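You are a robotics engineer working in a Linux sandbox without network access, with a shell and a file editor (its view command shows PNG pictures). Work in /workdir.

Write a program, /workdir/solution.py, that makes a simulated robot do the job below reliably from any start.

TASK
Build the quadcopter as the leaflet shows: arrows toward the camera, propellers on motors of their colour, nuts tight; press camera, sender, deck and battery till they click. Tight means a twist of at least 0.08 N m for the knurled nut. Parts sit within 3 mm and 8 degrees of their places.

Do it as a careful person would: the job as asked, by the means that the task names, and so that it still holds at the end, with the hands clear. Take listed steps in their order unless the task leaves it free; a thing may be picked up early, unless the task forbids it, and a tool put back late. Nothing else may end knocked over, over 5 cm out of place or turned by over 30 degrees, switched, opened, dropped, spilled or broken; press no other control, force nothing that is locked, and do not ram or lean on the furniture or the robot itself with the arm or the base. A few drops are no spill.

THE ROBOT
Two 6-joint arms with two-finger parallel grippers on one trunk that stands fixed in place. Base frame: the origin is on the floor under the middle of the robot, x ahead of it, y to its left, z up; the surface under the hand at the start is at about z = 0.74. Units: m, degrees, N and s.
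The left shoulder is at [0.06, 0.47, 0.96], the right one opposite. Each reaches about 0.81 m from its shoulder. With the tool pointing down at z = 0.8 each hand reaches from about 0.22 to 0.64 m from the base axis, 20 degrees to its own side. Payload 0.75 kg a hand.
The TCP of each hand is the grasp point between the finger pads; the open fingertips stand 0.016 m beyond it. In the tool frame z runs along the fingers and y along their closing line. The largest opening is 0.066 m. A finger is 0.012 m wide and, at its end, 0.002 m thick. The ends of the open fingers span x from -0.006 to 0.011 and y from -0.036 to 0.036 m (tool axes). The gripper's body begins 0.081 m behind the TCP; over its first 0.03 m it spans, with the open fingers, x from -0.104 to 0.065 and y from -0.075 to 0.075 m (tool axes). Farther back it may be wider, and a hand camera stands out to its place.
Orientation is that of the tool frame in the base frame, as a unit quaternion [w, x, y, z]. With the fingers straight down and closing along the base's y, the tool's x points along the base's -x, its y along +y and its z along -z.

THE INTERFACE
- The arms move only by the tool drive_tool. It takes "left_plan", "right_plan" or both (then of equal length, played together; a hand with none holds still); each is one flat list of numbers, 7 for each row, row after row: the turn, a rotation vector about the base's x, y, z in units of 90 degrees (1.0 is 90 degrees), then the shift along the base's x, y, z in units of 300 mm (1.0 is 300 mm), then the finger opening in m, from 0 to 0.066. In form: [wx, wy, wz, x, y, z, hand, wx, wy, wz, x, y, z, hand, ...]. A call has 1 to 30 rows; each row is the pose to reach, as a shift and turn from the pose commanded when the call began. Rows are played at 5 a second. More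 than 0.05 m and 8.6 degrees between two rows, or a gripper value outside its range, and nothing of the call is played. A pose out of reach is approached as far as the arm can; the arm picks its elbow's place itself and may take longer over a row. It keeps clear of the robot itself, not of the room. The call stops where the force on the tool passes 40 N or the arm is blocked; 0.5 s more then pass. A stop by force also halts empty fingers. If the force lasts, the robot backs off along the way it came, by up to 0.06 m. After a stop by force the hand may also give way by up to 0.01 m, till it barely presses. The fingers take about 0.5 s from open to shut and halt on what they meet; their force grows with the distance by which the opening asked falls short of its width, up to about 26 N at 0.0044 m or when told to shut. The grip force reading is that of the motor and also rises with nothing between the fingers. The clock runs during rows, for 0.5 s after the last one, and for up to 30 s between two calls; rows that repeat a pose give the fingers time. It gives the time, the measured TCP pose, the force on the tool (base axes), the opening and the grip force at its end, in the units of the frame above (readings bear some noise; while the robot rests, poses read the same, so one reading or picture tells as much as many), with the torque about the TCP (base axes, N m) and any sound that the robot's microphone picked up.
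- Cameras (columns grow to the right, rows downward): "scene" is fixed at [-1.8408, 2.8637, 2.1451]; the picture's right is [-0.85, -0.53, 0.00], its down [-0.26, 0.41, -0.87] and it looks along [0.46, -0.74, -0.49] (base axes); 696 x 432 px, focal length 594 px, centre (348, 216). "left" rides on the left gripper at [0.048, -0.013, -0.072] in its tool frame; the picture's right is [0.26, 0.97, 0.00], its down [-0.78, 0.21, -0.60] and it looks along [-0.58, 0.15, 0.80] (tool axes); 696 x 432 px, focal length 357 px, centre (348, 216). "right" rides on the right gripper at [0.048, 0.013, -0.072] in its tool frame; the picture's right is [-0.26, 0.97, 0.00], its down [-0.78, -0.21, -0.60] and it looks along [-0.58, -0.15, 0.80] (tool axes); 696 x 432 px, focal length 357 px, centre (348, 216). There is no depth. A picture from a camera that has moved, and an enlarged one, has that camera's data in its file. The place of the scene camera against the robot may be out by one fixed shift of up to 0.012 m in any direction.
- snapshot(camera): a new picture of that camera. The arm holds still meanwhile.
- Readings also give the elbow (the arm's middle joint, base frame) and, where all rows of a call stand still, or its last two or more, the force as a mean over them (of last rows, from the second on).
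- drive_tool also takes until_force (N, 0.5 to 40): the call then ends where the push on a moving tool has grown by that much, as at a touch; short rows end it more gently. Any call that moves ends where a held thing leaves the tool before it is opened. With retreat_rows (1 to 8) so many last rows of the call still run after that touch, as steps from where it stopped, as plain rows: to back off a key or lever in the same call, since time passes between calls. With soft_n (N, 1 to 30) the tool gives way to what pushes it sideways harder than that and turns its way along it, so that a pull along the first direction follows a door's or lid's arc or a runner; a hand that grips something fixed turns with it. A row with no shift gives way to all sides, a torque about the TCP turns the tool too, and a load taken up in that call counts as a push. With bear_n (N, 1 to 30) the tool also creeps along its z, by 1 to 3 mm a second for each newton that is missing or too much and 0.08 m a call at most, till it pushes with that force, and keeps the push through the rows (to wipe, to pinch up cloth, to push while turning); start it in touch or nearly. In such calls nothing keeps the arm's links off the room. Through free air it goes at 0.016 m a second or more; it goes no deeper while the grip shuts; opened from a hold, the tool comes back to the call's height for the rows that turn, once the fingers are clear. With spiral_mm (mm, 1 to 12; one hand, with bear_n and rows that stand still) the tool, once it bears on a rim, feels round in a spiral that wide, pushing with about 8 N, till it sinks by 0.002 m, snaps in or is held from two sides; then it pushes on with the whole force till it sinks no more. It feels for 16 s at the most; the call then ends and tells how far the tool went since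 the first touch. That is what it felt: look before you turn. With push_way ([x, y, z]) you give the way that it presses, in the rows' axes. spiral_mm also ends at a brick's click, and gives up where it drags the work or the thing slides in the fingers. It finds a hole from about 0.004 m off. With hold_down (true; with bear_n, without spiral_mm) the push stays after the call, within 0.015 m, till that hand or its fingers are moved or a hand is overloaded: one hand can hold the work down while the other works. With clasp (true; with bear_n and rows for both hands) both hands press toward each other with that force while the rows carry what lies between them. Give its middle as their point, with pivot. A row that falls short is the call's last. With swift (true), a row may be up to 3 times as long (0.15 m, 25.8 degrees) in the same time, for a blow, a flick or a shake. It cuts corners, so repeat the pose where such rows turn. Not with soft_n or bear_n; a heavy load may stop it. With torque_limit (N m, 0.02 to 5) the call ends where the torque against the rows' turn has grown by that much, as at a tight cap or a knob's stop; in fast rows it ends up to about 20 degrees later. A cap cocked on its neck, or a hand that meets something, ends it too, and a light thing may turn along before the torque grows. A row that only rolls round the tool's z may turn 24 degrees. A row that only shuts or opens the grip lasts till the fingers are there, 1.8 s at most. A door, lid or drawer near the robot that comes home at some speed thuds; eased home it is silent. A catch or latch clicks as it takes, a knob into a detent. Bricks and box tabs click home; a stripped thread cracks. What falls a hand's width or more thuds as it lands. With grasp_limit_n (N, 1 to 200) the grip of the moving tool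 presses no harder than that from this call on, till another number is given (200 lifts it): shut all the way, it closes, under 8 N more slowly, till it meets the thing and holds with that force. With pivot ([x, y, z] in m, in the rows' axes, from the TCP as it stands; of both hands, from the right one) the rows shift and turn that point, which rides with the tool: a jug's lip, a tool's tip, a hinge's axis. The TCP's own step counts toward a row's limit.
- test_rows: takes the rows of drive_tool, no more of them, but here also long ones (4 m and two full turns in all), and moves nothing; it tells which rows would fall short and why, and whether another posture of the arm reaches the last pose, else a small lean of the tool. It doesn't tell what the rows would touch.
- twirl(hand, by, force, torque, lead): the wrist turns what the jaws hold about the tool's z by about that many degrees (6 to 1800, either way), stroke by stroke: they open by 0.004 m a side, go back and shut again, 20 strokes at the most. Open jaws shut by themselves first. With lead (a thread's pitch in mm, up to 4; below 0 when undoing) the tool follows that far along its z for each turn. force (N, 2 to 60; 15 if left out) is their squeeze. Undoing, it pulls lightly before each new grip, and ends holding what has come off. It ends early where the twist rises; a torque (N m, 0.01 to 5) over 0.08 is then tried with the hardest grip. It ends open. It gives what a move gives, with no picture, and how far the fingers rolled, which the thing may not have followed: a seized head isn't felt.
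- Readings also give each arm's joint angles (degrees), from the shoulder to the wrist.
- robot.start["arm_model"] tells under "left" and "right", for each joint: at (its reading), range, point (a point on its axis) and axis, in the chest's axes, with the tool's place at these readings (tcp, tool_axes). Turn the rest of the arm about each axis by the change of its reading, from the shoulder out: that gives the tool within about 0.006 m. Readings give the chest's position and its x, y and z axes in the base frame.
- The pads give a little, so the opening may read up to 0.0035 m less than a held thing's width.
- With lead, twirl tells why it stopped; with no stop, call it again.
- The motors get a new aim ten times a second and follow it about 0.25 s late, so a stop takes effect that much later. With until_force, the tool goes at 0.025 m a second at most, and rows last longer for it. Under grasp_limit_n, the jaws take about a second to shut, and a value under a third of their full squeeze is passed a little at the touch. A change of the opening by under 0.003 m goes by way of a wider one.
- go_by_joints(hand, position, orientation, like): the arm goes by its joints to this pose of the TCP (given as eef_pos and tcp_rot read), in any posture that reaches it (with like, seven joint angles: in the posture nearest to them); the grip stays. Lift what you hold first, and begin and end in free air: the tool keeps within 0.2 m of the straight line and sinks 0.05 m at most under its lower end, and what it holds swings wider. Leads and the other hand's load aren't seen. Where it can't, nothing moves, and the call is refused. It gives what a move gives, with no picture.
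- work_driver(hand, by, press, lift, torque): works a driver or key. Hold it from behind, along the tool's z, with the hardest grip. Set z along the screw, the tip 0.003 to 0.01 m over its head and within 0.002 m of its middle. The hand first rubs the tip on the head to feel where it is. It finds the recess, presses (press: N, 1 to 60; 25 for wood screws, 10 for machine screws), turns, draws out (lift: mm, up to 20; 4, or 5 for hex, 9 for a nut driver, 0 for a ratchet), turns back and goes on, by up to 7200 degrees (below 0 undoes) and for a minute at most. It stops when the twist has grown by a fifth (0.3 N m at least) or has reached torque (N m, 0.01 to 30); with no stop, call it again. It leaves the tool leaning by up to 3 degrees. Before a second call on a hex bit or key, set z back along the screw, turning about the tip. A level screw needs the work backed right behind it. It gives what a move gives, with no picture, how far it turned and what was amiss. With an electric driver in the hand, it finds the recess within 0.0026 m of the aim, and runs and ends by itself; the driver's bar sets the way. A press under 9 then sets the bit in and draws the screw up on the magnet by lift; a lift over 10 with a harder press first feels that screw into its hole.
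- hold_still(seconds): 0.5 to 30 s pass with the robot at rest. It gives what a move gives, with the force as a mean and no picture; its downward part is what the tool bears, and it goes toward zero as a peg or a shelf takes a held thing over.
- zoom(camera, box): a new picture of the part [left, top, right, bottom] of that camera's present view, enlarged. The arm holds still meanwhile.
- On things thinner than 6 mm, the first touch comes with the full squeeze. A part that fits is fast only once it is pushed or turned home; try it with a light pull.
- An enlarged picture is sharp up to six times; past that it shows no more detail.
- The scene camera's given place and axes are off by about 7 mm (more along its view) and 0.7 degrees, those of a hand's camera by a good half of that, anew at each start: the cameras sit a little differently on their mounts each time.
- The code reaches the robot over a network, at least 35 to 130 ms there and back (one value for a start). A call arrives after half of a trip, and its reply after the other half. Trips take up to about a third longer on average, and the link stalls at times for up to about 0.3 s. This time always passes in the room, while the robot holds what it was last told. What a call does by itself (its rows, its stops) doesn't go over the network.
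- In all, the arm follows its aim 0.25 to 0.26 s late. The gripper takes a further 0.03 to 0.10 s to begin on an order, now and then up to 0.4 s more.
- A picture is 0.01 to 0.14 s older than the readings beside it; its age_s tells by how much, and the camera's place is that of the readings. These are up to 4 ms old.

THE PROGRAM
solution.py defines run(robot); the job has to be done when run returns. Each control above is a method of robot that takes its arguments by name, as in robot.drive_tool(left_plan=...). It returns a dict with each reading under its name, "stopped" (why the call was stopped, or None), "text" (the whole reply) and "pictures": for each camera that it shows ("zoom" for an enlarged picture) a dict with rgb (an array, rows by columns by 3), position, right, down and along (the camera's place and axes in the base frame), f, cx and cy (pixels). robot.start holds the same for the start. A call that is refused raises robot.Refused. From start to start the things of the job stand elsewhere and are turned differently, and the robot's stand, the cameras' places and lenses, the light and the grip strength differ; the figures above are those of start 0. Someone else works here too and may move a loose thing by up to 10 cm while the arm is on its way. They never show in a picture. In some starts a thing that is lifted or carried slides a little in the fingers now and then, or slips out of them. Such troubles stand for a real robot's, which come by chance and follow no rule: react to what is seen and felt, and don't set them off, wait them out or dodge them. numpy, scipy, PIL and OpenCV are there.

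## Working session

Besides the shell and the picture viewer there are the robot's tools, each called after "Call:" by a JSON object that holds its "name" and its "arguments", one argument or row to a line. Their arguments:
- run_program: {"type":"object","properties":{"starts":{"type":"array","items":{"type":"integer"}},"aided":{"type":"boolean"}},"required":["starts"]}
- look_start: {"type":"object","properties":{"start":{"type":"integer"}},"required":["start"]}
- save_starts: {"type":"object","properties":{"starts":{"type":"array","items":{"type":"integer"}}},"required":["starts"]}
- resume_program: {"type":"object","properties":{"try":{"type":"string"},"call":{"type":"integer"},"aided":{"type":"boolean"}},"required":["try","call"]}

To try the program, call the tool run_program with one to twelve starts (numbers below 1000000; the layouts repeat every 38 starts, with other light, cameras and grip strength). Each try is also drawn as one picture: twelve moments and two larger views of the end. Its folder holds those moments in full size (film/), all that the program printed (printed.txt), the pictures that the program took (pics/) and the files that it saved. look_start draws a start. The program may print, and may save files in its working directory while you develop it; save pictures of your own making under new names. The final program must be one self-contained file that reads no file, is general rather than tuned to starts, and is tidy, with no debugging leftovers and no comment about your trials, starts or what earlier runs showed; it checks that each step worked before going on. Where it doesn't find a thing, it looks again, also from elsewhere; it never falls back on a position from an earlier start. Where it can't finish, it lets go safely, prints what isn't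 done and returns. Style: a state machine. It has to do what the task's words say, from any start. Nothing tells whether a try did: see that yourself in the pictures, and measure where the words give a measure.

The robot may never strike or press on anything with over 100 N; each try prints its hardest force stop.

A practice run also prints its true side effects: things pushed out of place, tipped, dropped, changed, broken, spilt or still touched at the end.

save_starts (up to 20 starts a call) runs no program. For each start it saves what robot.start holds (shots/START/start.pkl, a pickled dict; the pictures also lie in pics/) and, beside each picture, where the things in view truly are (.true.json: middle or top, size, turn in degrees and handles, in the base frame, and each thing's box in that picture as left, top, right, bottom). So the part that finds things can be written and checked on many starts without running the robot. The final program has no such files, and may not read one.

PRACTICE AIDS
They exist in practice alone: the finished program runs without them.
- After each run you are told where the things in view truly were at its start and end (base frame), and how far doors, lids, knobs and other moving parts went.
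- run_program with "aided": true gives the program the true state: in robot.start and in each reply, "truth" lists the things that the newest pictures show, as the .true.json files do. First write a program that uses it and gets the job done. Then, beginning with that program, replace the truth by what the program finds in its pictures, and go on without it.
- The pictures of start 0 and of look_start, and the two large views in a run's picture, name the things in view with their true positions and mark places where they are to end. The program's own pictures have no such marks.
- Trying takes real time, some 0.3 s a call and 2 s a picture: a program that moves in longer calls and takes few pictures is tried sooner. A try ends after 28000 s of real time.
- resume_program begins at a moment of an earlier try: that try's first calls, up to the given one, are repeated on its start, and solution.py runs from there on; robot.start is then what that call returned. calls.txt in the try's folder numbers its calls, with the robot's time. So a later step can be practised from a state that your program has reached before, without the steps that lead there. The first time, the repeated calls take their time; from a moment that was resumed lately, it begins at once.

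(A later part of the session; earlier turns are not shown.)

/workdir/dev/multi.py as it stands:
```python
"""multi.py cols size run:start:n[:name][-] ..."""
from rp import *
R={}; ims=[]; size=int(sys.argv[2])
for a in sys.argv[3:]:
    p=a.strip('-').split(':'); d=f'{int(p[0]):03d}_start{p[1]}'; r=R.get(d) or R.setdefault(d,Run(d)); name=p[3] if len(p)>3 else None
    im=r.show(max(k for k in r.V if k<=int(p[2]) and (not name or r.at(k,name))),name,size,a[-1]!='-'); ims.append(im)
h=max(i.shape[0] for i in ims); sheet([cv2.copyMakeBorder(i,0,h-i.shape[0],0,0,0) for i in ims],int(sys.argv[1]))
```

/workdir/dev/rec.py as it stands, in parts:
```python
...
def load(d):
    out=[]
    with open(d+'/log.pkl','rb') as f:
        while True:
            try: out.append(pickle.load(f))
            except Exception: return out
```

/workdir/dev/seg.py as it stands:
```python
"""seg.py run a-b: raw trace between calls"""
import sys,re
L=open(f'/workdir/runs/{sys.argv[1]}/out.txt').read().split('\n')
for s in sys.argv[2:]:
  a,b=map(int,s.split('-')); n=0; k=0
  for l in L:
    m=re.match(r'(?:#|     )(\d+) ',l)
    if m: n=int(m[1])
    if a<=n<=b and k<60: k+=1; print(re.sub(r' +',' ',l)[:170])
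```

View /tmp/m.png

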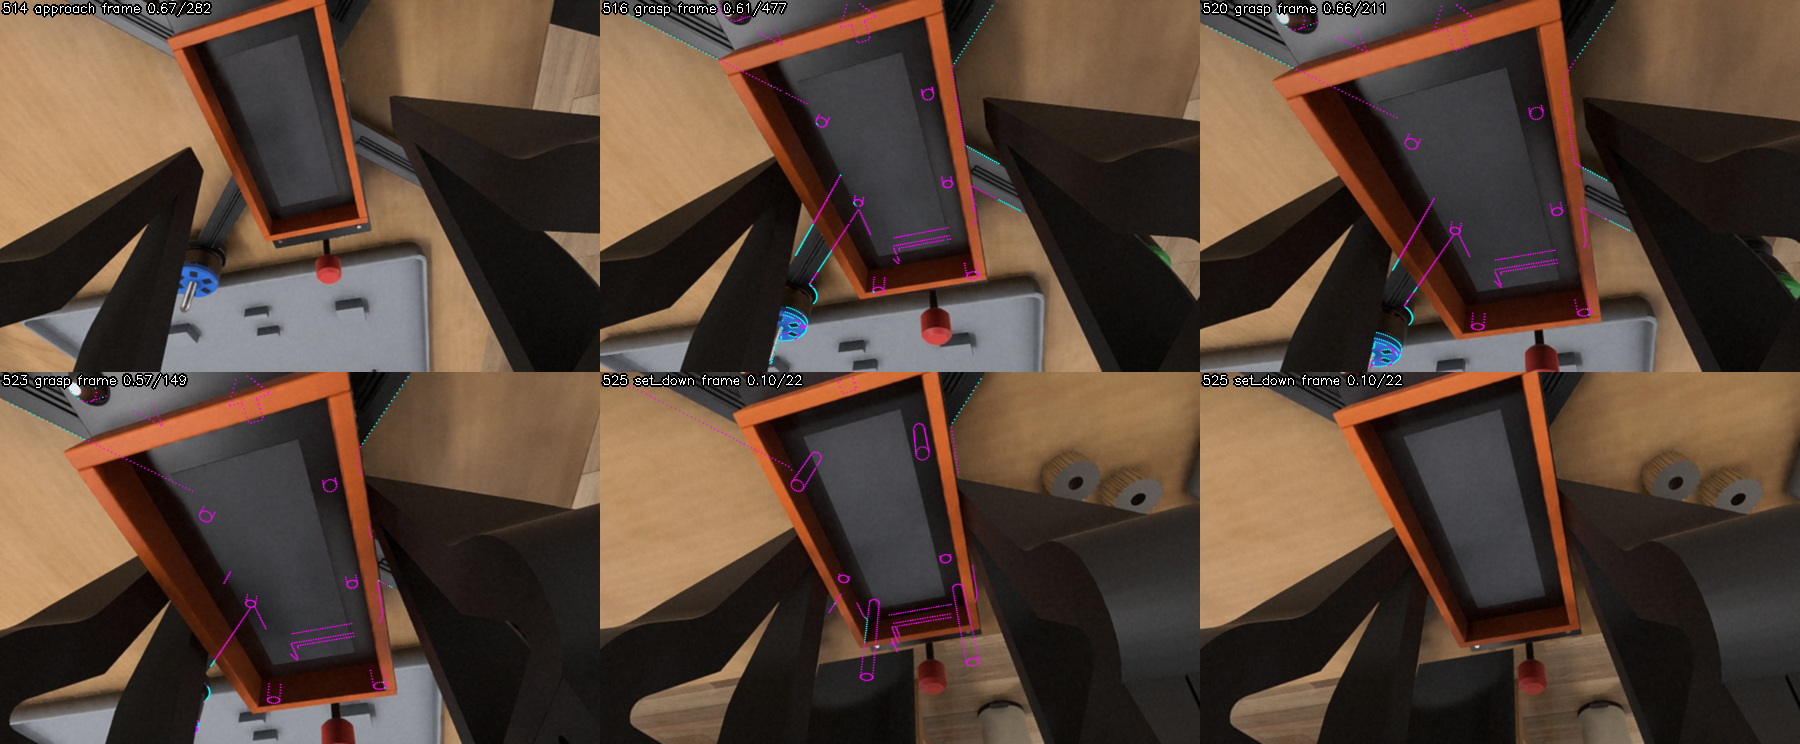

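```bash
cd /workdir/dev; python seg.py 027_start130 284-362 | head -62; python seg.py 027_start130 593-651 | head -60
```

```text
#284 choose 928s
MOVE sender left cost 18.3 tilt 40 40 gaps 13.0 13.0 from [687.7 160. 740.2] to [418. -84. 740.] spot
#284 approach 929s
 285 sender q0.54 s104 [-0.2 1. -0.1 1.1 -0.7 -4.1]
#286 choose 934s
MOVE sender left cost 20.6 tilt 44 45 gaps 13.0 13.0 from [688.8 159.4 735.6] to [334. 0. 740.] spot
#286 approach 936s
 287 sender q0.59 s133 [ 0.5 0.8 1.9 -0.6 1.5 -0.8]
#288 choose 942s
MOVE sender left cost 20.5 tilt 43 45 gaps 13.0 13.0 from [688.2 160.9 739.1] to [418. -84. 740.] spot
#288 approach 944s
 289 sender q0.57 s109 [-0.4 -0.9 -2. 0.8 -1.4 -4.4]
#290 grasp 951s
 291 sender q0.48 s182 [ 0.3 0.4 0.4 0. 0.2 -4.8]
 297 sender q0.44 s84 [-0.4 -0.5 -0.4 0.3 -0. -3.8]
 300 sender q0.42 s64 [ 0.1 0.4 0. 0.3 -1. -0.1]
#301 carry 963s
#302 set_down 967s
 302 sender q0.49 s74 [ 1. -0.6 -0.2 -0.1 0.4 -0.2]
#306 release 972s
#309 inspect 978s
 310 sender q0.59 s113 [ 0.4 1.2 0.4 -1.6 1.3 -3. ]
#311 choose 980s
MOVE sender right cost 4.8 tilt 15 15 gaps 13.0 8.0 from [416.4 -82.7 736.7] to [522.5 -61.2 750.3] seat
#312 approach 987s
 313 sender q0.39 s77 [-0.1 -1. 0.3 2.5 4. -0.7]
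 313 frame q0.54 s374 [ 0.4 0. 0.4 1.9 4.4 -0.5]
#314 grasp 992s
 315 sender q0.43 s176 [ 0.4 0.3 0.3 -0. 0.1 -0.7]
 317 sender q0.50 s107 [ 0.5 -0.1 0.2 0.1 0.6 -0.5]
 320 sender q0.52 s93 [-1.6 2.1 -0.8 2.6 -2.4 0.8]
#321 carry 1001s
#322 align 1004s
 322 sender q0.48 s89 [-0.3 -0.2 0.4 0.1 -0.1 -0. ]
 322 frame q0.55 s220 [ 0.2 -0.1 -0.2 0.7 -2.1 -0. ]
 322 sender q0.48 s87 [-0. -0. 0. 0. 0. -0.]
 322 frame q0.56 s223 [ 0.2 -0.1 0. 0. 0. -0. ]
 MISFIT sender [ 0.5 -0.2 -0.5 2.5 1.7 -19.9] F [-1.6 -1.6 1.3] 
#324 insert 1007s
 324 sender q0.50 s93 [ 0.1 -0.1 0.1 0. 0. 0. ]
 324 frame q0.46 s174 [ 0.1 0.2 0. -0.6 -0.3 -0.2]
 MISFIT sender [-0.3 0.4 -0.2 0.2 -0.6 -6.7] F [-1.1 -0.7 1.2] 
 326 sender q0.49 s92 [ 0. -0.1 -0.1 0. 0. 0. ]
 326 frame q0.44 s179 [ 0.3 0.1 0. 0.6 0.4 -0.1]
 MISFIT sender [-0.4 0.4 0.5 0. -0.1 -6.1] F [4.9 4. 9.2] 
 328 sender q0.48 s91 [-0. 0.1 -0.2 -0. -0. -0. ]
 328 frame q0.42 s161 [ 0.3 -0. -0. 0.2 0. -0.2]
 MISFIT sender [-0.5 0.3 0.5 0.9 0.5 -6.1] F [3. 2.4 7.3] 
 330 sender q0.48 s91 [ 0. -0.1 0.4 0. -0. 0. ]
 330 frame q0.44 s161 [ 0.3 -0. -0.1 0. 0.2 -0.1]
 MISFIT sender [-0.4 0.3 -0.5 1.5 0.2 -6.2] F [-4.7 -2.8 4.2] 
 332 sender q0.48 s91 [ 0. 0.1 -0.5 -0.1 0. -0. ]
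 332 frame q0.47 s184 [ 0.3 -0. 0.1 0. -0.1 -0.1]
 MISFIT sender [-0.5 0.3 0.8 -0.2 0. -6.1] F [-6.2 -5. 6. ] 
 334 sender q0.48 s91 [-0.1 -0.2 0.5 0.1 -0. 0. ]
 334 frame q0.43 s163 [ 0.3 -0. 0. -0. -0. -0.1]
 MISFIT sender [-0.2 0.6 -0.5 0.6 -0.7 -6.2] F [-1.9 -1.4 6.3] 
 336 sender q0.48 s90 [-0.1 -0.1 0.2 0. -0. -0. ]
 336 frame q0.43 s166 [ 0.3 0. -0. 0. -0.1 0. ]
 MISFIT sender [ 0.2 0.6 -0.3 0.5 -0.1 -6.2] F [-5.9 -4.6 4.5] 
#593 choose 1946s
MOVE sender right cost 11.3 tilt 10 10 gaps 13.0 8.0 from [419.3 -83.7 738.2] to [520.8 -69.9 751.5] seat
#593 approach 1947s
 594 sender q0.45 s84 [ 0.2 0.3 -0.2 -7.5 4. -0.3]
 594 frame q0.60 s430 [ 0.3 0.1 0.5 -2.4 11.6 -0.7]
#595 grasp 1952s
 596 sender q0.48 s178 [ 0.1 0.1 0.1 -0.1 0.3 -0.5]
 600 sender q0.43 s90 [ 0. 0.2 -1. -0. 0.4 -0.8]
 603 sender q0.58 s102 [ 0. -0.2 0.6 2.9 2.3 -0.5]
#604 carry 1961s
#605 align 1965s
 605 sender q0.50 s91 [-0.1 0. -0.5 -0. -0.2 -0.1]
 605 frame q0.52 s231 [ 0.3 -0.1 -0.2 3.7 -5.2 -0.6]
 605 sender q0.50 s92 [-0. 0. -0.1 -0. -0. -0. ]
 605 frame q0.54 s246 [ 0.4 -0. 0. 0. 0. -0.6]
 MISFIT sender [ 0.6 -0.3 0.3 4.8 -4.7 -18.3] F [-1. -1.5 1.4] 
 607 sender q0.50 s93 [-0.2 0.1 -0.2 -0. -0.1 -0. ]
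 607 frame q0.53 s260 [ 0.2 -0. -0. -0.3 -0.1 -0.7]
 MISFIT sender [ 0.3 -0.1 0.4 0.1 0.7 -15. ] F [ 8.1 7.2 -2.6] 
#609 insert 1972s
 609 sender q0.52 s97 [-0.1 -0.2 0.3 0. -0.1 -0. ]
 609 frame q0.53 s239 [ 0.3 -0. -0.1 0.1 0. -0.6]
 MISFIT sender [ 0.1 0.1 -0.2 -0.2 -0.4 -6.6] F [-1.5 -0.4 1.2] 
 611 sender q0.47 s86 [-0.1 0. 0.3 0. -0.1 -0. ]
 611 frame q0.49 s219 [ 0.4 -0.1 0. 0.3 0.3 -0.5]
 MISFIT sender [ 0.3 -0.2 -0.1 0.5 0.3 -4.1] F [-6. -5.2 2.1] 
 613 sender q0.48 s85 [-0.1 0.2 0. -0.1 -0. -0.1]
 613 frame q0.49 s226 [ 0.4 -0.1 -0.1 0. 0.1 -0.5]
 MISFIT sender [ 0.5 -0.3 -0.1 0.4 0.3 -3.7] F [-8.3 -7. 4.7] 
 615 sender q0.48 s89 [-1.2 0.8 -0.1 -0.2 -0.4 -0.4]
 615 frame q0.50 s225 [ 0.4 -0.1 0.4 0.6 0.5 -0.3]
 MISFIT sender [ 1.5 -1. 0.4 0.8 0.7 -3.3] F [-3.8 -2.9 2.7] 
 617 sender q0.50 s89 [-0.1 0.2 0. -0. -0. -0.1]
 617 frame q0.50 s217 [ 0.3 -0.2 0. 0.1 0.1 -0.4]
 MISFIT sender [ 1.4 -1.2 -0.3 0.5 0.6 -2.9] F [-4.7 -4. 4.5] 
 619 sender q0.50 s87 [-0. -0.1 0.2 0. -0. -0. ]
 619 frame q0.49 s205 [ 0.3 -0. -0.9 -1.4 -0.2 -0.4]
 MISFIT sender [ 1.6 -1.5 -1.5 0. 0.7 -1.4] F [-9.2 -8.7 5.3] 
 sounds F [-9.2 -8.7 5.3] tq [0.39, -0.26, 0.07]
#620 press 2015s
 sounds F [-5.9 -5. 20.3] tq [0.21, -0.24, 0.04]
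#625 pull 2028s
 627 sender q0.54 s99 [ 0.1 0. -0.3 -0. 0. -0. ]
 627 frame q0.51 s225 [-0.2 -0.3 0.2 -0.6 -1.4 -0.4]
 627 frame q0.43 s173 [ 0.6 -1.1 -1.1 0.8 0.6 -6.5]
PULL: the sender does not click
#628 recover 2034s
#629 choose 2036s
MOVE sender right cost 8.7 tilt 11 13 gaps 0.0 8.0 from [521.5 -63.3 775.4] to [521.4 -63. 750.4] seat
#629 carry 2037s
#630 align 2040s
 630 sender q0.48 s87 [-0. 0.1 0. -0. 0. -0. ]
 630 frame q0.57 s278 [ 0.2 -0.1 0.1 -0.1 -1.4 -0.1]
 630 sender q0.49 s90 [-0. -0. 0. 0. 0. -0.]
 630 frame q0.57 s280 [ 0.2 -0.1 0. 0. 0. -0.1]
 MISFIT sender [ -0.1 0. 0.1 0.2 -0.1 -18.6] F [1.3 1.4 2. ] 
#632 insert 2044s
 632 sender q0.53 s98 [ 0.1 0.1 -0.1 -0. 0. -0. ]
 632 frame q0.52 s246 [ 0.3 -0. 0. -0.3 0.3 -0.3]
 MISFIT sender [-0.1 -0. 0.1 -0.4 -0.4 -7.3] F [-2.2 -1.1 2. ] 
```

```bash
cd /workdir/dev; python multi.py 4 480 27:130:312:sender- 27:130:323:sender- 27:130:335:sender- 27:130:335:sender 27:130:612:sender- 27:130:627:sender- 27:130:646:sender- 27:130:650-
```

```text
(no output)
```

View /tmp/m.png

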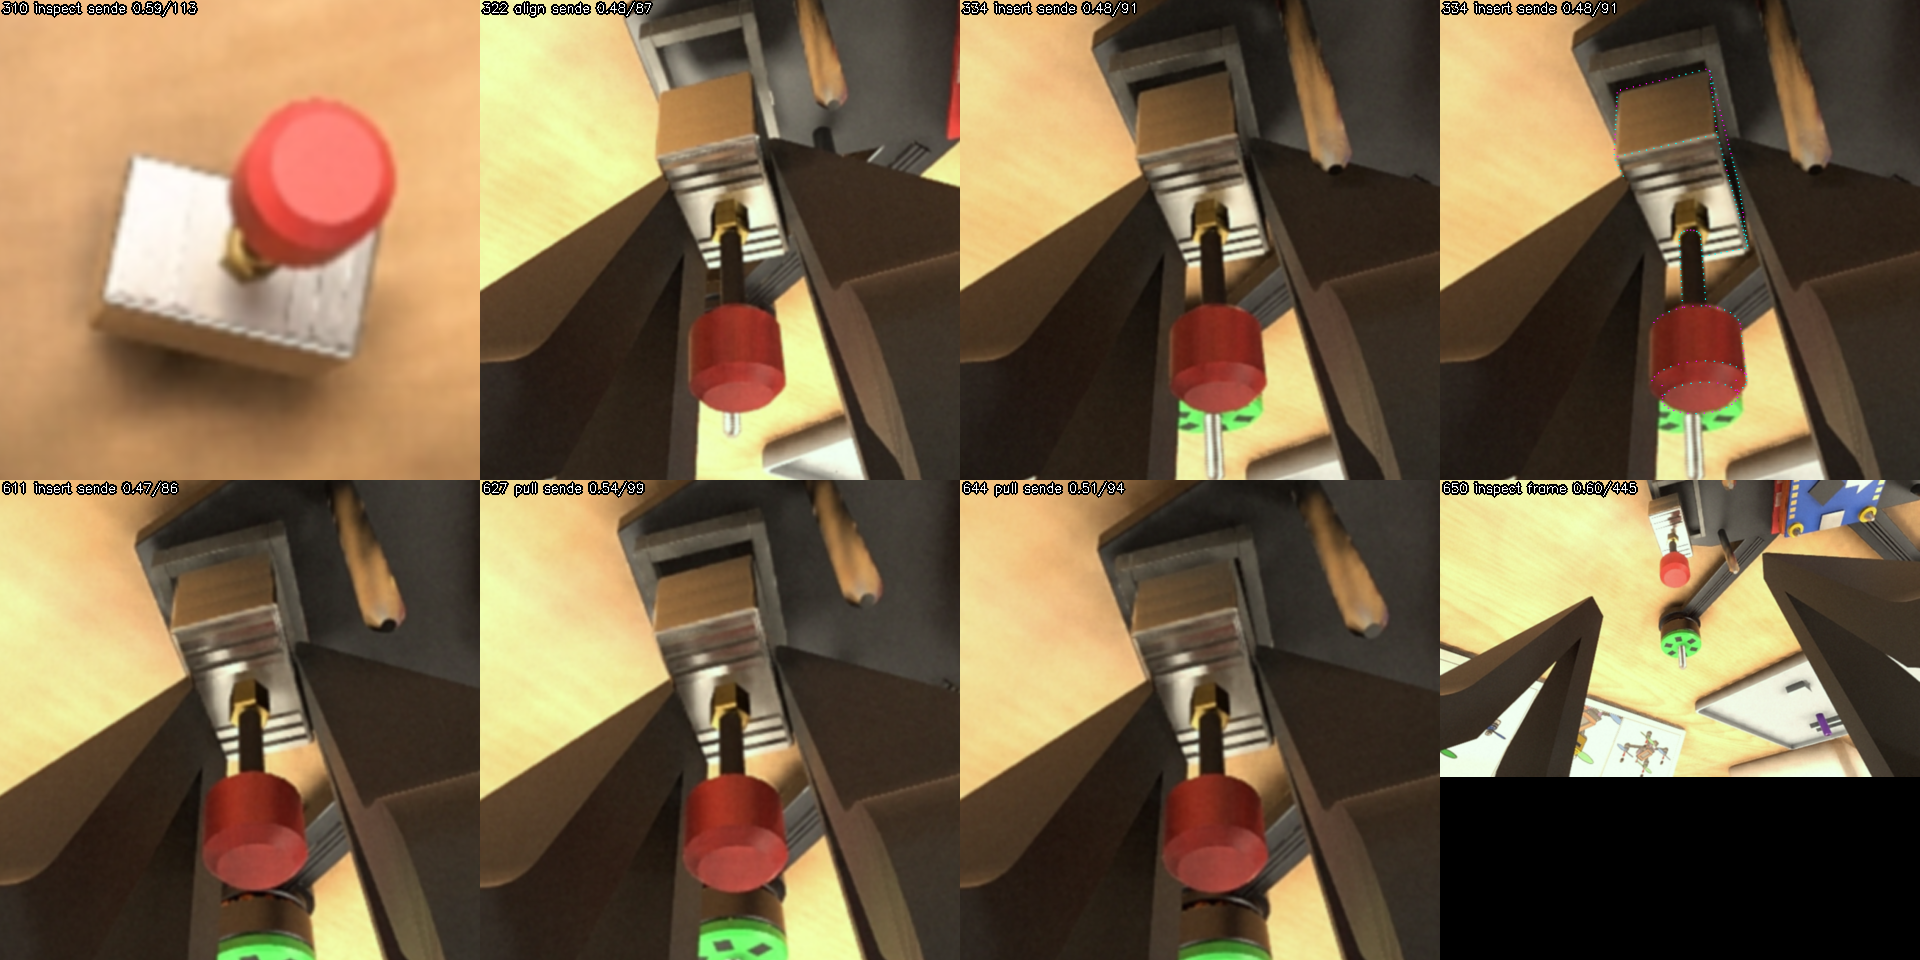

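```bash
cd /workdir/dev; cat rp.py; cat t_depth.py; cat tn.py; grep -n "SENDER" -A14 ../src/c_shapes.py | head -60
```

```text
"""replay helpers. CLI: rp.py run cols size n[:name]... -> /tmp/m.png (name: crop round that fit; '-' no overlay)"""
from dv import *
KINDS={k.name:k for k in [*KIT,FRAMES[0]]}
class Run:
    def __init__(s,d):
        s.d=d if d[0]=='/' else '/workdir/runs/'+d; s.V={}; s.fits=[]; s.mis=[]
        with open(s.d+'/fits.pkl','rb') as f:
            while True:
                try: e=pickle.load(f)
                except Exception: break
                if 'view' in e: s.V[e['view']]=e
                elif 'fit' in e: s.fits.append(e)
                else: s.mis.append(e)
        s._log=None; s.kinds=dict(KINDS)
        f=[f for f in s.fits if f['fit']=='frame' and f['q']>0.3]
        if f: f=f[0]; s.kinds['frame']=max(FRAMES,key=lambda k:refine(k.shape,f['T'],[s.view(f['views'][0])],f['T'],f['cov'],rounds=((3,1,1),)).quality)
    @property
    def log(s):
        s._log=s._log or load(s.d); return s._log
    def view(s,n):
        e=s.V[n]; rgb=cv2.imread(glob.glob(f'{s.d}/img/{n:04d}_*.jpg')[0])[...,::-1].copy()
        v=View(dict(rgb=rgb,f=e['f'],cx=348,cy=216),e['gain'],e['mount'],e['tool'],Shape(finger_solids(e['width'],0.8))); v.n=n; v.hand=e['hand']; v.q=e['q']; v.width=e['width']; return v
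    def others(s,f): return [(s.kinds[a].shape,T) for a,T in f['others']]
    def at(s,n,name=None): return [f for f in s.fits if f['views'][0]==n and (not name or name in f['fit'])]
    def state(s,n): return pickle.load(open(max(f for f in glob.glob(s.d+'/state*.pkl') if int(f[-8:-4])<=n),'rb'))
    def show(s,n,name=None,size=400,overlay=True):
        v=s.view(n); fs=list({f['fit']:f for f in s.at(n,name)}.values()); k=3 if name else 2
        im=cv2.resize(v.rgb[...,::-1],None,fx=k,fy=k,interpolation=cv2.INTER_CUBIC); allp=[]
        for f in fs:
            sh=s.kinds[f['fit']].shape; o=Outline(sh,f['T'],v,s.others(f),most=2000); allp.append(v.project(apply(f['T'],sh.corners))[0]*k)
            if len(o.points)<2 or not overlay: continue
            o.measure(f['T'],3); m,w,_=o.residuals(f['T'],0.8); P=(o.place(f['T'])[0]+0.5)*k-0.5
            for p,ww in zip(P,w/o.weight): cv2.circle(im,(int(p[0]*16),int(p[1]*16)),12 if name else 22,(255,255,0) if ww>0.3 else (255,0,255),-1,cv2.LINE_AA,4)
        if name:
            P=np.concatenate(allp); c=(P.min(0)+P.max(0))/2; z=max(P.max(0)-P.min(0))*1.3+60
            im=cv2.warpAffine(im,np.array([[size/z,0,size/2-c[0]*size/z],[0,size/z,size/2-c[1]*size/z]]),(size,size),flags=cv2.INTER_AREA)
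        else: im=cv2.resize(im,(size,size*432//696),interpolation=cv2.INTER_AREA)
        return label(im,f"{n} {s.V[n]['tag']} "+' '.join(f"{f['fit'][:5]} {f['q']:.2f}/{f['support']:.0f}" for f in fs))
if __name__=='__main__':
    r=Run(sys.argv[1]); ims=[]
    for a in sys.argv[4:]:
        n,_,name=a.strip('-').partition(':'); ims.append(r.show(max(k for k in r.V if k<=int(n) and (not name or r.at(k,name))),name,int(sys.argv[3]),a[-1]!='-'))
    sheet(ims,int(sys.argv[2]))
from rp import *
import sys
TN={'nut':'knurled nut','standoff':'purple standoff','camera':'white flight camera','sender':'silver video sender','battery':'yellow flight battery','deck':'top deck','blue propeller':'blue propeller','green propeller':'green propeller','power board':'red power board','flight board':'blue flight board','spacer':'orange stack spacer'}
rows=[]
for d in sorted(glob.glob('/workdir/runs/023_start*')):
    r=Run(d); L=r.log; groups=[]
    for m in r.mis:
        if groups and groups[-1][-1]['kind']==m['kind'] and m['n']-groups[-1][-1]['n']<8: groups[-1].append(m)
        else: groups.append([m])
    for g in groups:
        name=g[0]['kind']; K=KINDS[name]; E=[]
        for m in g[-4:]:
            n=m['n']; 
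            if n not in r.V: continue
            tr=L[n]['r'].get('truth') or []; fr=[x for x in tr if 'frame' in x['name']]
            ff=r.at(n,'frame')
            if not fr or not ff: continue
            v=r.view(n); T=m['tool']@m['hold']; F=ff[-1]['T']
            c=K.shape.corners; mid=apply(T,(c.min(0)+c.max(0))/2)
            c=[x for x in tr if x['name']==TN[name]]
            if not c: continue
            x=min(c,key=lambda x:norm(np.array(x['centre'])*1e3-mid))
            true=(np.array(x['centre'])-fr[0]['centre'])*1e3; est=mid-apply(F,[0,0,23.3])
            s=unit(mid-v.eye); e=est-true
            cov=spread(0.7,1,1,1); cov[3:,3:]+=100*np.outer(s,s)
            f=refine(K.shape,T,[v],T,cov,r.others(r.at(n,name)[-1])); f=refine(K.shape,f.T,[v],T,cov,r.others(r.at(n,name)[-1]))
            G=refine(r.kinds['frame'].shape,F,[v],F,spread(1,3,10,10),r.others(ff[-1]))
            p=apply(inv(F),mid)
            E.append([e@s,norm(np.cross(e,s)),(f.T-T)[:3,3]@s,(apply(G.T,p)-mid)@s,G.support])
        if E: rows.append((name,d[-7:],g[0]['n'],*np.mean(E,0)))
pickle.dump(rows,open('/tmp/depth.pkl','wb'))
for name in TN:
    a=np.array([x[3:] for x in rows if x[0]==name]); e=a[:,0]
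    st=lambda e:f'{e.mean():5.1f}±{e.std():.1f} max {np.abs(e-e.mean()).max():.1f}'
    print(f'{name:16}{len(a):3} kept',st(e),'| free load',st(e+a[:,2]),'| free frame',st(e-a[:,3]),'| both',st(e+a[:,2]-a[:,3]),f'| across {a[:,1].mean():.1f}')
"""tn.py run name x,y a-b [thr]: truth changes of the named thing nearest to (x,y), tracked"""
import sys,numpy as np
from rec import load
L=load('/workdir/runs/'+sys.argv[1]); p=np.array(eval(sys.argv[3]),float); a,b=map(int,sys.argv[4].split('-')); last=None; k=0
for e in L[a:b]:
    c=[x for x in e['r'].get('truth') or [] if sys.argv[2] in x['name'] and np.linalg.norm(np.array(x['centre'][:2])*1e3-p)<45]
    if not c: continue
    x=min(c,key=lambda x:np.linalg.norm(np.array(x['centre'][:2])*1e3-p)); s=np.r_[np.array(x['centre'])*1000,x['yaw'],x['tilt']]; p=s[:2]
    if last is None or np.abs(s-last).max()>float((sys.argv+[2])[5]):
        last=s; k+=1
        if k<25: print(e['n'],e['tag'],s.round().astype(int).tolist(),end=' | ')
print()
270:SENDER = Kind('sender', sender_solids(), (RED, (0, 0, 40), 7, 24),
271-              [(90, 24, (8, 11)), (0, 13.8, (8, 11))], 4.9, period=180, rests=(rx(90), ry(90)),
272-              clicks=True, quality=0.33, asides=((0, 0), (-3, 1), (3, 1)))
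273-STANDOFF = Kind('standoff', standoff_solids(), (PURPLE, (0, 0, 14), 7, 60),
274-                [(0, 9.6, (18, 22))], 35, 8, period=0, reversible=True, rests=(rx(90),),
275-                end_on=range(-45, -9))
276-DECK = Kind('deck', deck_solids(), (ORANGE, (0, 0, 8), 65, 105), [(90, 41.8, (6, 8.5))], 7,
277-            period=180, rests=(rx(180),), ends=TOPPLING[:1], lean=5, clicks=True,
278-            asides=((-20, 0), (0, 5), (22, 5)))
279-PROPELLERS = {colour: Kind(name + ' propeller', propeller_solids(colour),
280-                           (colour, (0, 0, 4), 105, 145), [(0, 13.7, (3,))], 17, 10, period=180)
281-              for name, colour in (('blue', BLUE), ('green', GREEN))}
282-NUT = Kind('nut', nut_solids(), (HOLE, (0, 0, 12), 1.5, 10), [(0, 16.6, (4, 7.5))], 4, period=0,
283-           rests=(rx(90), rx(180)), ends=(rx(90),), quality=0.42)
284-BATTERY = Kind('battery', battery_solids(), (YELLOW, (0, 0, 15), 36, 115), [(90, 34.4, (16, 21))],
--
288:       PROPELLERS[GREEN]: 2, SENDER: 1, STANDOFF: 4, NUT: 4, CAMERA: 1}
289-BLADE_HOLDS = [Grasp(grasp_pose(yaw, pitch, -2, -48), 13, 0) for yaw in (0, 180) for pitch in range(-40, 41, 5)]
290-NUT_LOOSE, NUT_TIGHT, THREAD = 43.0, 38.0, 0.8
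291-
292-
293-class Step:
294-    """One part's place on the frame, the part that sits there, and whether it is fast."""
295-
296-    def __init__(self, kind, x, y, z):
297-        self.kind, self.seat, self.part, self.done = kind, pose([x, y, z]), None, False
298-
299-
300-def motor_colours(frame):
301-    return MOTOR_COLOURS if frame is FRAMES[0] else MOTOR_COLOURS[::-1]
302-
--
308:            Step(CAMERA, 0, -64, PLATE), Step(SENDER, 0, 64, PLATE),
309-            *[Step(STANDOFF, x, y, PLATE) for x, y in DECK_PINS], Step(DECK, 0, 0, 39),
310-            *[Step(PROPELLERS[colour], x, y, MOTOR_TOP) for (x, y), colour in zip(MOTORS, colours)],
311-            *[Step(NUT, x, y, NUT_LOOSE) for x, y in MOTORS], Step(BATTERY, 0, 0, 42)]
```

```bash
cd /workdir; cat src/d_vision.py
```

```text
# ---------------------------------------------------------------------------- pictures

WOOD_COLOUR = np.array([196.0, 150.0, 101.0])


def ramp(value, zero, one):
    return np.clip((value - zero) / (one - zero), 0, 1)


def colour_table():
    """How well each of 64 ** 3 white-balanced colours suits each material."""
    level = (np.arange(64, dtype=np.float32) * 4 + 2) / 255
    rgb = np.stack(np.meshgrid(level, level, level, indexing='ij'), -1).reshape(1, -1, 3)
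    hue, sat, val = cv2.cvtColor(rgb, cv2.COLOR_RGB2HSV)[0].T

    def tint(low, high, soft, pale):
        off = np.abs(wrapped(hue - (low + high) / 2)) - (high - low) / 2
        return ramp(off, soft, 0) * ramp(sat, pale - 0.12, pale) * ramp(sat * val, 0.03, 0.08)

    plain = np.maximum(ramp(sat, 0.4, 0.25), ramp(val, 0.35, 0.2))
    glaring = ramp(val, 0.88, 0.94) * ramp(sat, 0.5, 0.56)
    orange = np.maximum(tint(9, 23, 5, 0.52), glaring * tint(9, 32, 3, 0.5))
    return np.array([*np.ones((3, len(hue))), np.maximum(plain, tint(15, 45, 10, 0.25)),
                     plain * ramp(val, 0.95, 0.6), plain, plain * ramp(val, 0.2, 0.4),
                     tint(-14, 6, 6, 0.4), orange, tint(44, 62, 6, 0.45),
                     tint(85, 150, 15, 0.3), tint(205, 238, 10, 0.38), tint(258, 335, 14, 0.3),
                     np.maximum(tint(258, 335, 14, 0.14), tint(330, 364, 6, 0.35) * ramp(val, 0.62, 0.5)),
                     tint(26, 39, 5, 0.33)], np.float32)


SUITS = colour_table()


def suits(material, rgb):
    """How well colours suit a material, from 0 to 1."""
    level = rgb.astype(np.int32) >> 2
    return SUITS[material, level[..., 0] << 12 | level[..., 1] << 6 | level[..., 2]]


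def white_balance(pictures):
    """Channel gains that give the table's wood its usual hue."""
    rgb = np.concatenate([p[::4, ::4].reshape(-1, 3) for p in pictures]).astype(np.float32)
    hue, sat, val = cv2.cvtColor(rgb[None] / 255, cv2.COLOR_RGB2HSV)[0].T
    wood = (hue > 20) & (hue < 44) & (sat > 0.3) & (val > 0.35) & (val < 0.97)
    if wood.sum() < 200:
        return np.ones(3)
    gain = np.median(WOOD_COLOUR / rgb[wood].clip(1) * rgb[wood, 1:2], axis=0)
    return gain / gain[1]


class View:
    """A hand camera's picture with that camera's pose (x right, y down, z along the view)."""

    def __init__(self, picture, gain, mount, tool, fingers=None):
        self.lens = {key: picture[key] for key in ('f', 'cx', 'cy')}
        self.f, self.centre = picture['f'], np.array([picture['cx'], picture['cy']]) - 0.5
        self.rgb = cv2.convertScaleAbs(
            cv2.GaussianBlur(picture['rgb'] * np.float32(gain), (0, 0), 0.7))
        self.size = np.array(self.rgb.shape[1::-1])
        self.mount, self.fingers = mount, fingers
        self.move(tool)

    def move(self, tool):
        self.tool, self.T = tool, tool @ self.mount
        self.eye = self.T[:3, 3]

    def project(self, points):
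        local = (np.asarray(points, float) - self.eye) @ self.T[:3, :3]
        depth = np.maximum(local[..., 2], 1e-3)
        return self.centre + self.f * local[..., :2] / depth[..., None], depth

    def rays(self, pixels):
        flat = (np.asarray(pixels, float) - self.centre) / self.f
        return flat @ self.T[:3, :2].T + self.T[:3, 2]

    def on_plane(self, pixels, z):
        rays = self.rays(pixels)
        return self.eye + rays * (z - self.eye[2]) / np.minimum(rays[..., 2:], -1e-3)

    def inside(self, pixels, margin=4):
        return ((pixels > margin) & (pixels < self.size - 1 - margin)).all(-1)

    def clear(self, points):
        """Which points are in the picture and not behind the fingers."""
        pixels, depth = self.project(points)
        free = self.inside(pixels)
        if self.fingers:
            free[free] = self.fingers.cast(self.tool, self.eye, self.rays(pixels[free]))[0] > depth[free]
        return free

    def at(self, pixels):
        """The colours of the nearest pixels."""
        whole = np.clip(np.rint(pixels), 0, self.size - 1).astype(np.int32)
        return self.rgb.reshape(-1, 3)[whole[..., 1] * self.size[0] + whole[..., 0]]


# ---------------------------------------------------------------------------- fitting shapes

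def edge_worth(inner, outer, step, inner_colour, outer_colour):
    """How much a colour step looks like the edge between an inner and an outer material."""
    size = np.sqrt((step ** 2).sum(-1))
    worth = size ** 2 / (size ** 2 + 22.0 ** 2)
    worth = worth * (0.03 + suits(inner, inner_colour)) * (0.1 + 0.9 * suits(outer, outer_colour))
    worth *= 1 - 0.85 * ((inner >= RED) & (outer == ANY)) * suits(inner, outer_colour)
    brighter = ((inner == DARK) & (outer == ANY) | (outer == WHITE) & (inner != WHITE)
                | (inner == DARK) & (outer == GREY))
    darker = (inner == WHITE) & (outer != WHITE) & (outer != ANY)
    rise = step.sum(-1)
    return worth * np.where(brighter & (rise < 0) | darker & (rise > 0), 0.25, 1)


class Outline:
    """The edges of a shape that a view should show, with the materials on their two sides."""

    def __init__(self, shape, T, view, others=(), most=900):
        self.view = view
        eye = apply(inv(T), view.eye)
        samples, solid = shape.edges(eye)
        facing = np.einsum('nkj,nj->nk', samples[:, 2:], eye - samples[:, 0]).max(1) > 0
        pixels, depth = view.project(apply(T, samples[:, 0]))
        index = np.flatnonzero(facing & view.inside(pixels))
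        if len(index):
            share = min(view.f / np.median(depth[index]) / 1.5, 1.6 * most / len(index))
            index = index[(np.arange(len(index)) * share) % 1 < share]
        samples, solid, pixels, depth = samples[index], solid[index], pixels[index], depth[index]
        self.points, self.tangents = samples[:, 0], samples[:, 1]
        normal = self.place(T)[1]
        rays = view.rays(np.concatenate([pixels - 0.6 * normal, pixels + 0.6 * normal]))
        hit, which, material, face = shape.cast(T, view.eye, rays)
        for other, place in others:
            d, _, m, _ = other.cast(place, view.eye, rays)
            nearer = d < hit - 0.05
            hit[nearer], which[nearer], material[nearer] = d[nearer], -2, m[nearer]
        hit, which, material = hit.reshape(2, -1), which.reshape(2, -1), material.reshape(2, -1)
        face = face.reshape(2, -1, 3)
        slack = 0.3 + 3.0 * depth / view.f
        own = (which == solid) & (np.abs(hit - depth) < 5 + slack)
        hidden = ((which != solid) & (hit < depth - slack)).any(0)
        flush = (material[0] == material[1]) & ((face[0] * face[1]).sum(1) > 0.9)
        keep = own.any(0) & ~hidden & ~flush & view.clear(apply(T, self.points))
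        keep &= (material != DARK).any(0)
        self.index, self.solid, self.points = index[keep], solid[keep], self.points[keep]
        self.tangents = np.where(own[0, :, None], self.tangents, -self.tangents)[keep]
        self.inner, self.outer = np.where(own[0], material, material[::-1])[:, keep]
        lit = np.where(own[0], face @ T[2, :3], face[::-1] @ T[2, :3])[:, keep].clip(0)
        faint = (self.inner == self.outer) | (self.inner == METAL) | (self.inner == WHITE)
        contrast = np.where(self.inner == self.outer, np.abs(lit[0] - lit[1]), lit[0])
        self.weight = np.where(faint, 0.35 + 0.65 * contrast, 1.0)

    def place(self, T):
        """Pixels, outward normals and depths of the samples with the shape at T."""
        pixels, depth = self.view.project(apply(T, self.points))
        along = unit(self.view.project(apply(T, self.points + 0.05 * self.tangents))[0] - pixels)
        return pixels, along[:, ::-1] * [1, -1], depth

    def scores(self, T, shifts, gap=2.0, most=160):
        """The mean edge worth for each shift of the outline in the picture."""
        some = slice(None, None, len(self.points) // most + 1)
        pixels, normal, _ = self.place(T)
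        a = self.view.at((pixels - gap * normal)[some, None] + shifts)
        b = self.view.at((pixels + gap * normal)[some, None] + shifts)
        worth = edge_worth(self.inner[some, None], self.outer[some, None], np.float32(b) - a, a, b)
        return self.weight[some] @ worth / (self.weight[some].sum() + 3)

    def measure(self, T, reach):
        """Finds the candidate edges across each sample."""
        self.pixels, self.normal, _ = self.place(T)
        steps = np.arange(-reach - 2, reach + 3)
        line = self.pixels[:, None] + steps[:, None] * self.normal[:, None]
        along = (self.normal[:, ::-1] * [1, -1])[:, None]
        rgb = sum(np.float32(cv2.remap(self.view.rgb, np.float32(line + k * along), None,
                                       cv2.INTER_CUBIC, borderMode=cv2.BORDER_REPLICATE))
                  for k in (-1, 0, 1)) / 3
        colour = self.view.at(line)
        step = rgb[:, 2:] - rgb[:, :-2]
        size = np.linalg.norm(step, axis=2)
        before, here, after = size[:, :-2], size[:, 1:-1], size[:, 2:]
        peak = (here >= before) & (here > after)
        self.offsets = steps[2:-2] + peak * 0.5 * (after - before) / np.maximum(
            2 * here - before - after, 1e-6)
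        self.worth = peak * edge_worth(self.inner[:, None], self.outer[:, None], step[:, 1:-1],
                                       colour[:, :-4], colour[:, 4:])
        self.worth *= np.sqrt(here / (cv2.dilate(here, np.ones((1, 7))) + 1e-6))

    def residuals(self, T, width):
        """Distance to the likeliest edge, its weight and the Jacobian, for each sample."""
        world = apply(T, self.points)
        pixels, depth = self.view.project(world)
        miss = self.offsets - ((pixels - self.pixels) * self.normal).sum(1, keepdims=True)
        likely = self.worth * np.exp(-0.5 * (miss / width) ** 2)
        rows, best = np.arange(len(miss)), likely.argmax(1)
        slant = -((pixels - self.view.centre) * self.normal).sum(1) / self.view.f
        pull = np.c_[self.normal, slant] @ self.view.T[:3, :3].T * (self.view.f / depth)[:, None]
        jacobian = np.c_[np.radians(np.cross(world - T[:3, 3], pull)), pull]
        return miss[rows, best], likely[rows, best] * self.weight, jacobian


class Fit:
    """A fitted pose, its covariance, the share of the expected edges found, and their number."""

    def __init__(self, T, cov, quality=0.0, support=0.0):
        self.T, self.cov, self.quality, self.support = T, cov, quality, support
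        self.merit = 0.0


def refine(shape, T, views, prior, cov, others=(), rounds=((6, 3.0, 1.5), (3, 1.2, 0.8))):
    """Slides a shape (or one for each view) from T onto the edges, under a Gaussian prior."""
    stiffness = np.linalg.inv(cov)
    shapes = shape if isinstance(shape, list) else [shape] * len(views)
    result = Fit(T, cov)
    for reach, wide, narrow in rounds:
        outlines = [Outline(s, T, view, others) for s, view in zip(shapes, views)]
        outlines = [o for o in outlines if len(o.points) > 5]
        if not outlines:
            return Fit(T, cov)
        for outline in outlines:
            outline.measure(T, reach)
        for width in np.geomspace(wide, narrow, 6):
            miss, weight, J = map(np.concatenate, zip(*[o.residuals(T, width) for o in outlines]))
            trust = weight / width ** 2
            H = J.T @ (J * trust[:, None]) + stiffness
            T = nudged(T, np.linalg.solve(H, J.T @ (trust * miss)
                                          + stiffness @ difference(prior, T)))
        expected = sum(o.weight.sum() for o in outlines)
        result = Fit(T, np.linalg.inv(H), weight.sum() / (expected + 3), weight.sum())
    return result


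def sweep(shape, guesses, view, cov, reach, others=()):
    """Shifts each guessed pose over the picture by up to reach mm; the best come first."""
    found = []
    for T in guesses:
        outline = Outline(shape, T, view, others, most=250)
        if len(outline.points) < 8:
            continue
        middle = apply(T, outline.points.mean(0))
        pixel, depth = view.project(middle)
        span = reach * view.f / depth
        pitch = max(2.0, span / 12)
        line = np.arange(-np.ceil(span / pitch), np.ceil(span / pitch) + 1) * pitch
        shifts = np.stack(np.meshgrid(line, line), -1).reshape(-1, 2)
        shifts = shifts[np.linalg.norm(shifts, axis=1) <= span + pitch]
        score = outline.scores(T, shifts, gap=0.5 + 0.75 * pitch)
        score *= 1 - 0.1 * (shifts ** 2).sum(1) / (span + pitch) ** 2
        J = (view.project(middle + np.eye(3))[0] - pixel).T
        move = cov[3:, 3:] @ J.T @ np.linalg.solve(J @ cov[3:, 3:] @ J.T, shifts[score.argmax()])
        found.append((score.max(), shifted(T, move), T))
    return sorted(found, key=lambda item: -item[0])


def locate(shape, guesses, views, cov, reach, others=()):
    """The best fit of a shape near any of the guessed poses."""
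    best = Fit(guesses[0], cov)
    for rank, (_, T, guess) in enumerate(sweep(shape, guesses, views[0], cov, reach, others)[:4]):
        if rank < 2 or best.quality < 0.45:
            best = max(best, refine(shape, T, views, guess, cov, others), key=lambda fit: fit.quality)
    if best.quality < 0.45:
        wider = refine(shape, best.T, views, guesses[0], cov, others, ((16, 8, 3), (6, 3, 1.5), (3, 1.2, 0.8)))
        best = wider if wider.quality > best.quality + 0.05 else best
    return best
```

```bash
cd /workdir/dev; sed -i "s#glob.glob('/workdir/runs/023_start\*')#glob.glob('/workdir/runs/'+sys.argv[1]+'_start*')#" t_depth.py; time python t_depth.py '02[67]' 2>&1 | tail -12; python - <<'EOF'
import pickle
rows=pickle.load(open('/tmp/depth.pkl','rb'))
for x in rows:
    if x[0]=='sender': print(x[1],x[2],' '.join(f'{v:5.1f}' for v in x[3:]))
EOF
grep -n "def sender_solids" -A10 ../src/c_shapes.py; grep -n "def frame_solids" -A32 ../src/c_shapes.py
```

```text
nut              87 kept  -1.4±26.9 max 132.2 | free load  -1.6±26.9 max 132.3 | free frame  -1.3±27.0 max 132.0 | both  -1.6±27.0 max 132.0 | across 24.8
standoff         96 kept   0.5±0.8 max 2.2 | free load   0.7±0.8 max 3.1 | free frame   0.6±0.8 max 2.1 | both   0.7±0.8 max 3.1 | across 0.7
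camera           24 kept   1.0±0.6 max 2.4 | free load   1.1±0.5 max 1.6 | free frame   1.0±0.6 max 2.4 | both   1.1±0.5 max 1.6 | across 0.7
sender           30 kept   1.3±0.8 max 2.5 | free load   1.3±1.0 max 2.5 | free frame   1.3±0.8 max 2.5 | both   1.3±1.0 max 2.4 | across 0.6
battery          22 kept   0.9±0.3 max 0.6 | free load   1.0±0.3 max 0.7 | free frame   0.6±0.9 max 2.0 | both   0.6±0.9 max 1.9 | across 0.6
deck             23 kept   0.3±0.6 max 2.3 | free load   0.4±0.5 max 2.2 | free frame   0.3±0.3 max 0.6 | both   0.3±0.3 max 0.6 | across 0.7
blue propeller   47 kept   0.5±0.7 max 1.8 | free load   0.2±1.0 max 3.0 | free frame   0.6±0.7 max 1.6 | both   0.2±0.9 max 2.9 | across 0.9
green propeller  47 kept   0.7±0.8 max 3.4 | free load   0.5±0.7 max 3.6 | free frame   0.6±0.8 max 3.6 | both   0.4±0.8 max 3.9 | across 1.0
power board      24 kept   0.2±0.2 max 0.4 | free load   0.1±0.2 max 0.4 | free frame   0.1±0.2 max 0.4 | both   0.1±0.2 max 0.4 | across 0.5
flight board     23 kept   0.0±0.2 max 0.5 | free load   0.0±0.2 max 0.5 | free frame   0.0±0.2 max 0.5 | both   0.0±0.2 max 0.5 | across 0.5
spacer           24 kept   0.6±0.2 max 0.5 | free load   0.5±0.2 max 0.5 | free frame   0.5±0.2 max 0.5 | both   0.5±0.2 max 0.5 | across 0.6
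tart105 222   1.6   1.0  -0.8  -0.0 293.7
start55 238   1.3   0.4  -0.2   0.2 266.4
start56 244   0.9   0.4  -0.1  -0.0 401.9
start58 242   1.3   0.7  -0.2  -0.0 328.2
start59 228   1.1   0.4  -0.3   0.0 297.0
start62 282   0.4   0.6  -0.1   0.0 290.5
start64 229   1.0   1.4   0.5  -0.0 337.9
start66 225   1.1   0.5   0.2  -0.0 309.1
start68 231   0.7   0.8  -0.1  -0.0 170.1
start72 242   0.1   0.4   1.1  -0.0 188.3
start73 250   1.3   0.8  -0.1  -0.0 328.0
start79 244   1.2   0.4  -0.6  -0.0 400.2
tart116 280   0.9   1.0  -0.0  -0.0 390.2
tart118 233   1.0   0.4  -0.5   0.0 414.4
tart119 238   1.1   0.4  -0.3   0.0 289.9
tart120 227   0.8   1.0   0.0   0.0 332.5
tart121 227   0.8   0.7   0.7  -0.0 312.6
tart124 253   0.6   0.7   2.3   0.0 242.3
tart128 225   1.5   0.6   0.3  -0.0 418.2
tart130 322   1.7   0.3  -0.0   0.0 169.8
tart130 358   3.6   0.4   0.1   0.0 208.0
tart130 413   1.0   0.5   0.2  -0.1 208.8
tart130 490   0.1   0.5  -1.3  -0.0 462.0
tart130 542   2.3   0.4  -0.9  -0.0 490.0
tart130 605   1.8   0.4   0.5   0.0 217.3
tart130 630   2.0   0.5   0.9   0.0 235.6
tart136 312   3.8   0.3  -0.2   0.0 226.7
tart141 261   1.2   1.3  -0.0  -0.0 271.2
tart145 254   1.0   0.8  -0.1   0.0 249.4
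tart146 236   1.0   0.7  -0.0   0.0 411.4
118:def sender_solids():
119-    return [box(0, 0, 12, 6.9, 0, 14.3, METAL), rod(0, 0, 3, 14.3, 20, METAL, False),
120-            rod(0, 0, 1.5, 20, 35.1, DARK), rod(0, 0, 5.55, 35.1, 42.2, RED),
121-            rod(0, 0, 4.3, 41.7, 44.1, RED)]
122-
123-
124-def deck_solids(z=0):
125-    outline = [(22 * i, 54 * j) for i, j in CORNERS]
126-    return [*carbon(outline, z + 0.02, z + 3), prism(outline, z, z + 0.02, DARK),
127-            *fence(0, 17.9, 36.45, 3, z + 3, z + 12, ORANGE),
128-            *[hole(x, y, 2.7, z + level) for x, y in DECK_PINS for level in (0, 3)]]
66:def frame_solids(colours):
67-    half = [(15, -77), (23.9, -52), (23.9, 52), (16, 76)]
68-    solids = carbon(half + [(-x, y) for x, y in half], 6, PLATE)
69-    for (x, y), colour in zip(MOTORS, colours):
70-        solids += carbon([(20, 6.9), (20, -6.9), (105, -6.9), (105, 6.9)], 6, 10.8,
71-                         pose(R=rz(np.degrees(np.arctan2(y, x)))))
72-        solids += [rod(x, y, 7, 0, 6, METAL, False),
73-                   rod(x, y, 15.3, 10.7, 10.8, DARK), rod(x, y, 15.3, 6, 10.7, METAL, False),
74-                   rod(x, y, 13.9, 10.8, 26.4, METAL, False), rod(x, y, 13.9, 26.4, 28.9, colour),
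75-                   rod(x, y, 13, 28.4, MOTOR_TOP, colour), rod(x, y, 2.4, MOTOR_TOP, 46, METAL)]
76-        solids += [box(9, 0, 2.47, 2.08, 29.6, MOTOR_TOP + 0.02, DARK,
77-                       T=pose([x, y, 0], rz(60 * k))) for k in range(6)]
78-    solids += [rod(x, y, 1.45, PLATE, 30.7, METAL) for x, y in STACK_PINS]
79-    solids += [rod(x, y, 1.95, PLATE, 44, METAL) for x, y in DECK_PINS]
80-    solids += fence(-64, 9.95, 8.45, 2.4, PLATE, 14.8, ORANGE)
81-    solids += [box(11.55 * i, -64, 0.8, 7.9, 14.6, 18.8, ORANGE) for i in (-1, 1)]
82-    solids += fence(64, 12.45, 7.45, 2.1, PLATE, 15.9, GREY)
83-    return solids + arrow(-40.75, -33.9, -28.7, 5.5, 1.95, PLATE)
84-
85-
86-def grommets(material):
87-    return [solid for x, y in STACK_PINS
88-            for solid in (rod(x, y, 3.1, 0, 5.65, material), hole(x, y, 1.7, 0), hole(x, y, 1.7, 5.65))]
89-
90-
91-def power_board_solids():
92-    solids = [box(0, 0, 21.95, 20.95, 1.9, 3.55, RED), box(0, 0, 11.55, 13.85, 3.55, 4.9, RED),
93-              box(0, 0, 12, 12, 0.1, 1.9, DARK)]
94-    for i in (-1, 1):
95-        solids.append(box(5 * i, 18.1, 3.05, 2.65, 3.3, 3.65, METAL))
96-        solids += [box(17.5 * i, 7 * k, 2.3, 2.7, 0.9, 4.6, DARK) for k in (-1, 0, 1)]
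97-    return solids + grommets(DARK) + arrow(-9.3, -0.87, 5.6, 6.7, 2.4, 4.9)
98-
real	4m3.090s
user	4m1.200s
sys	0m0.999s
```

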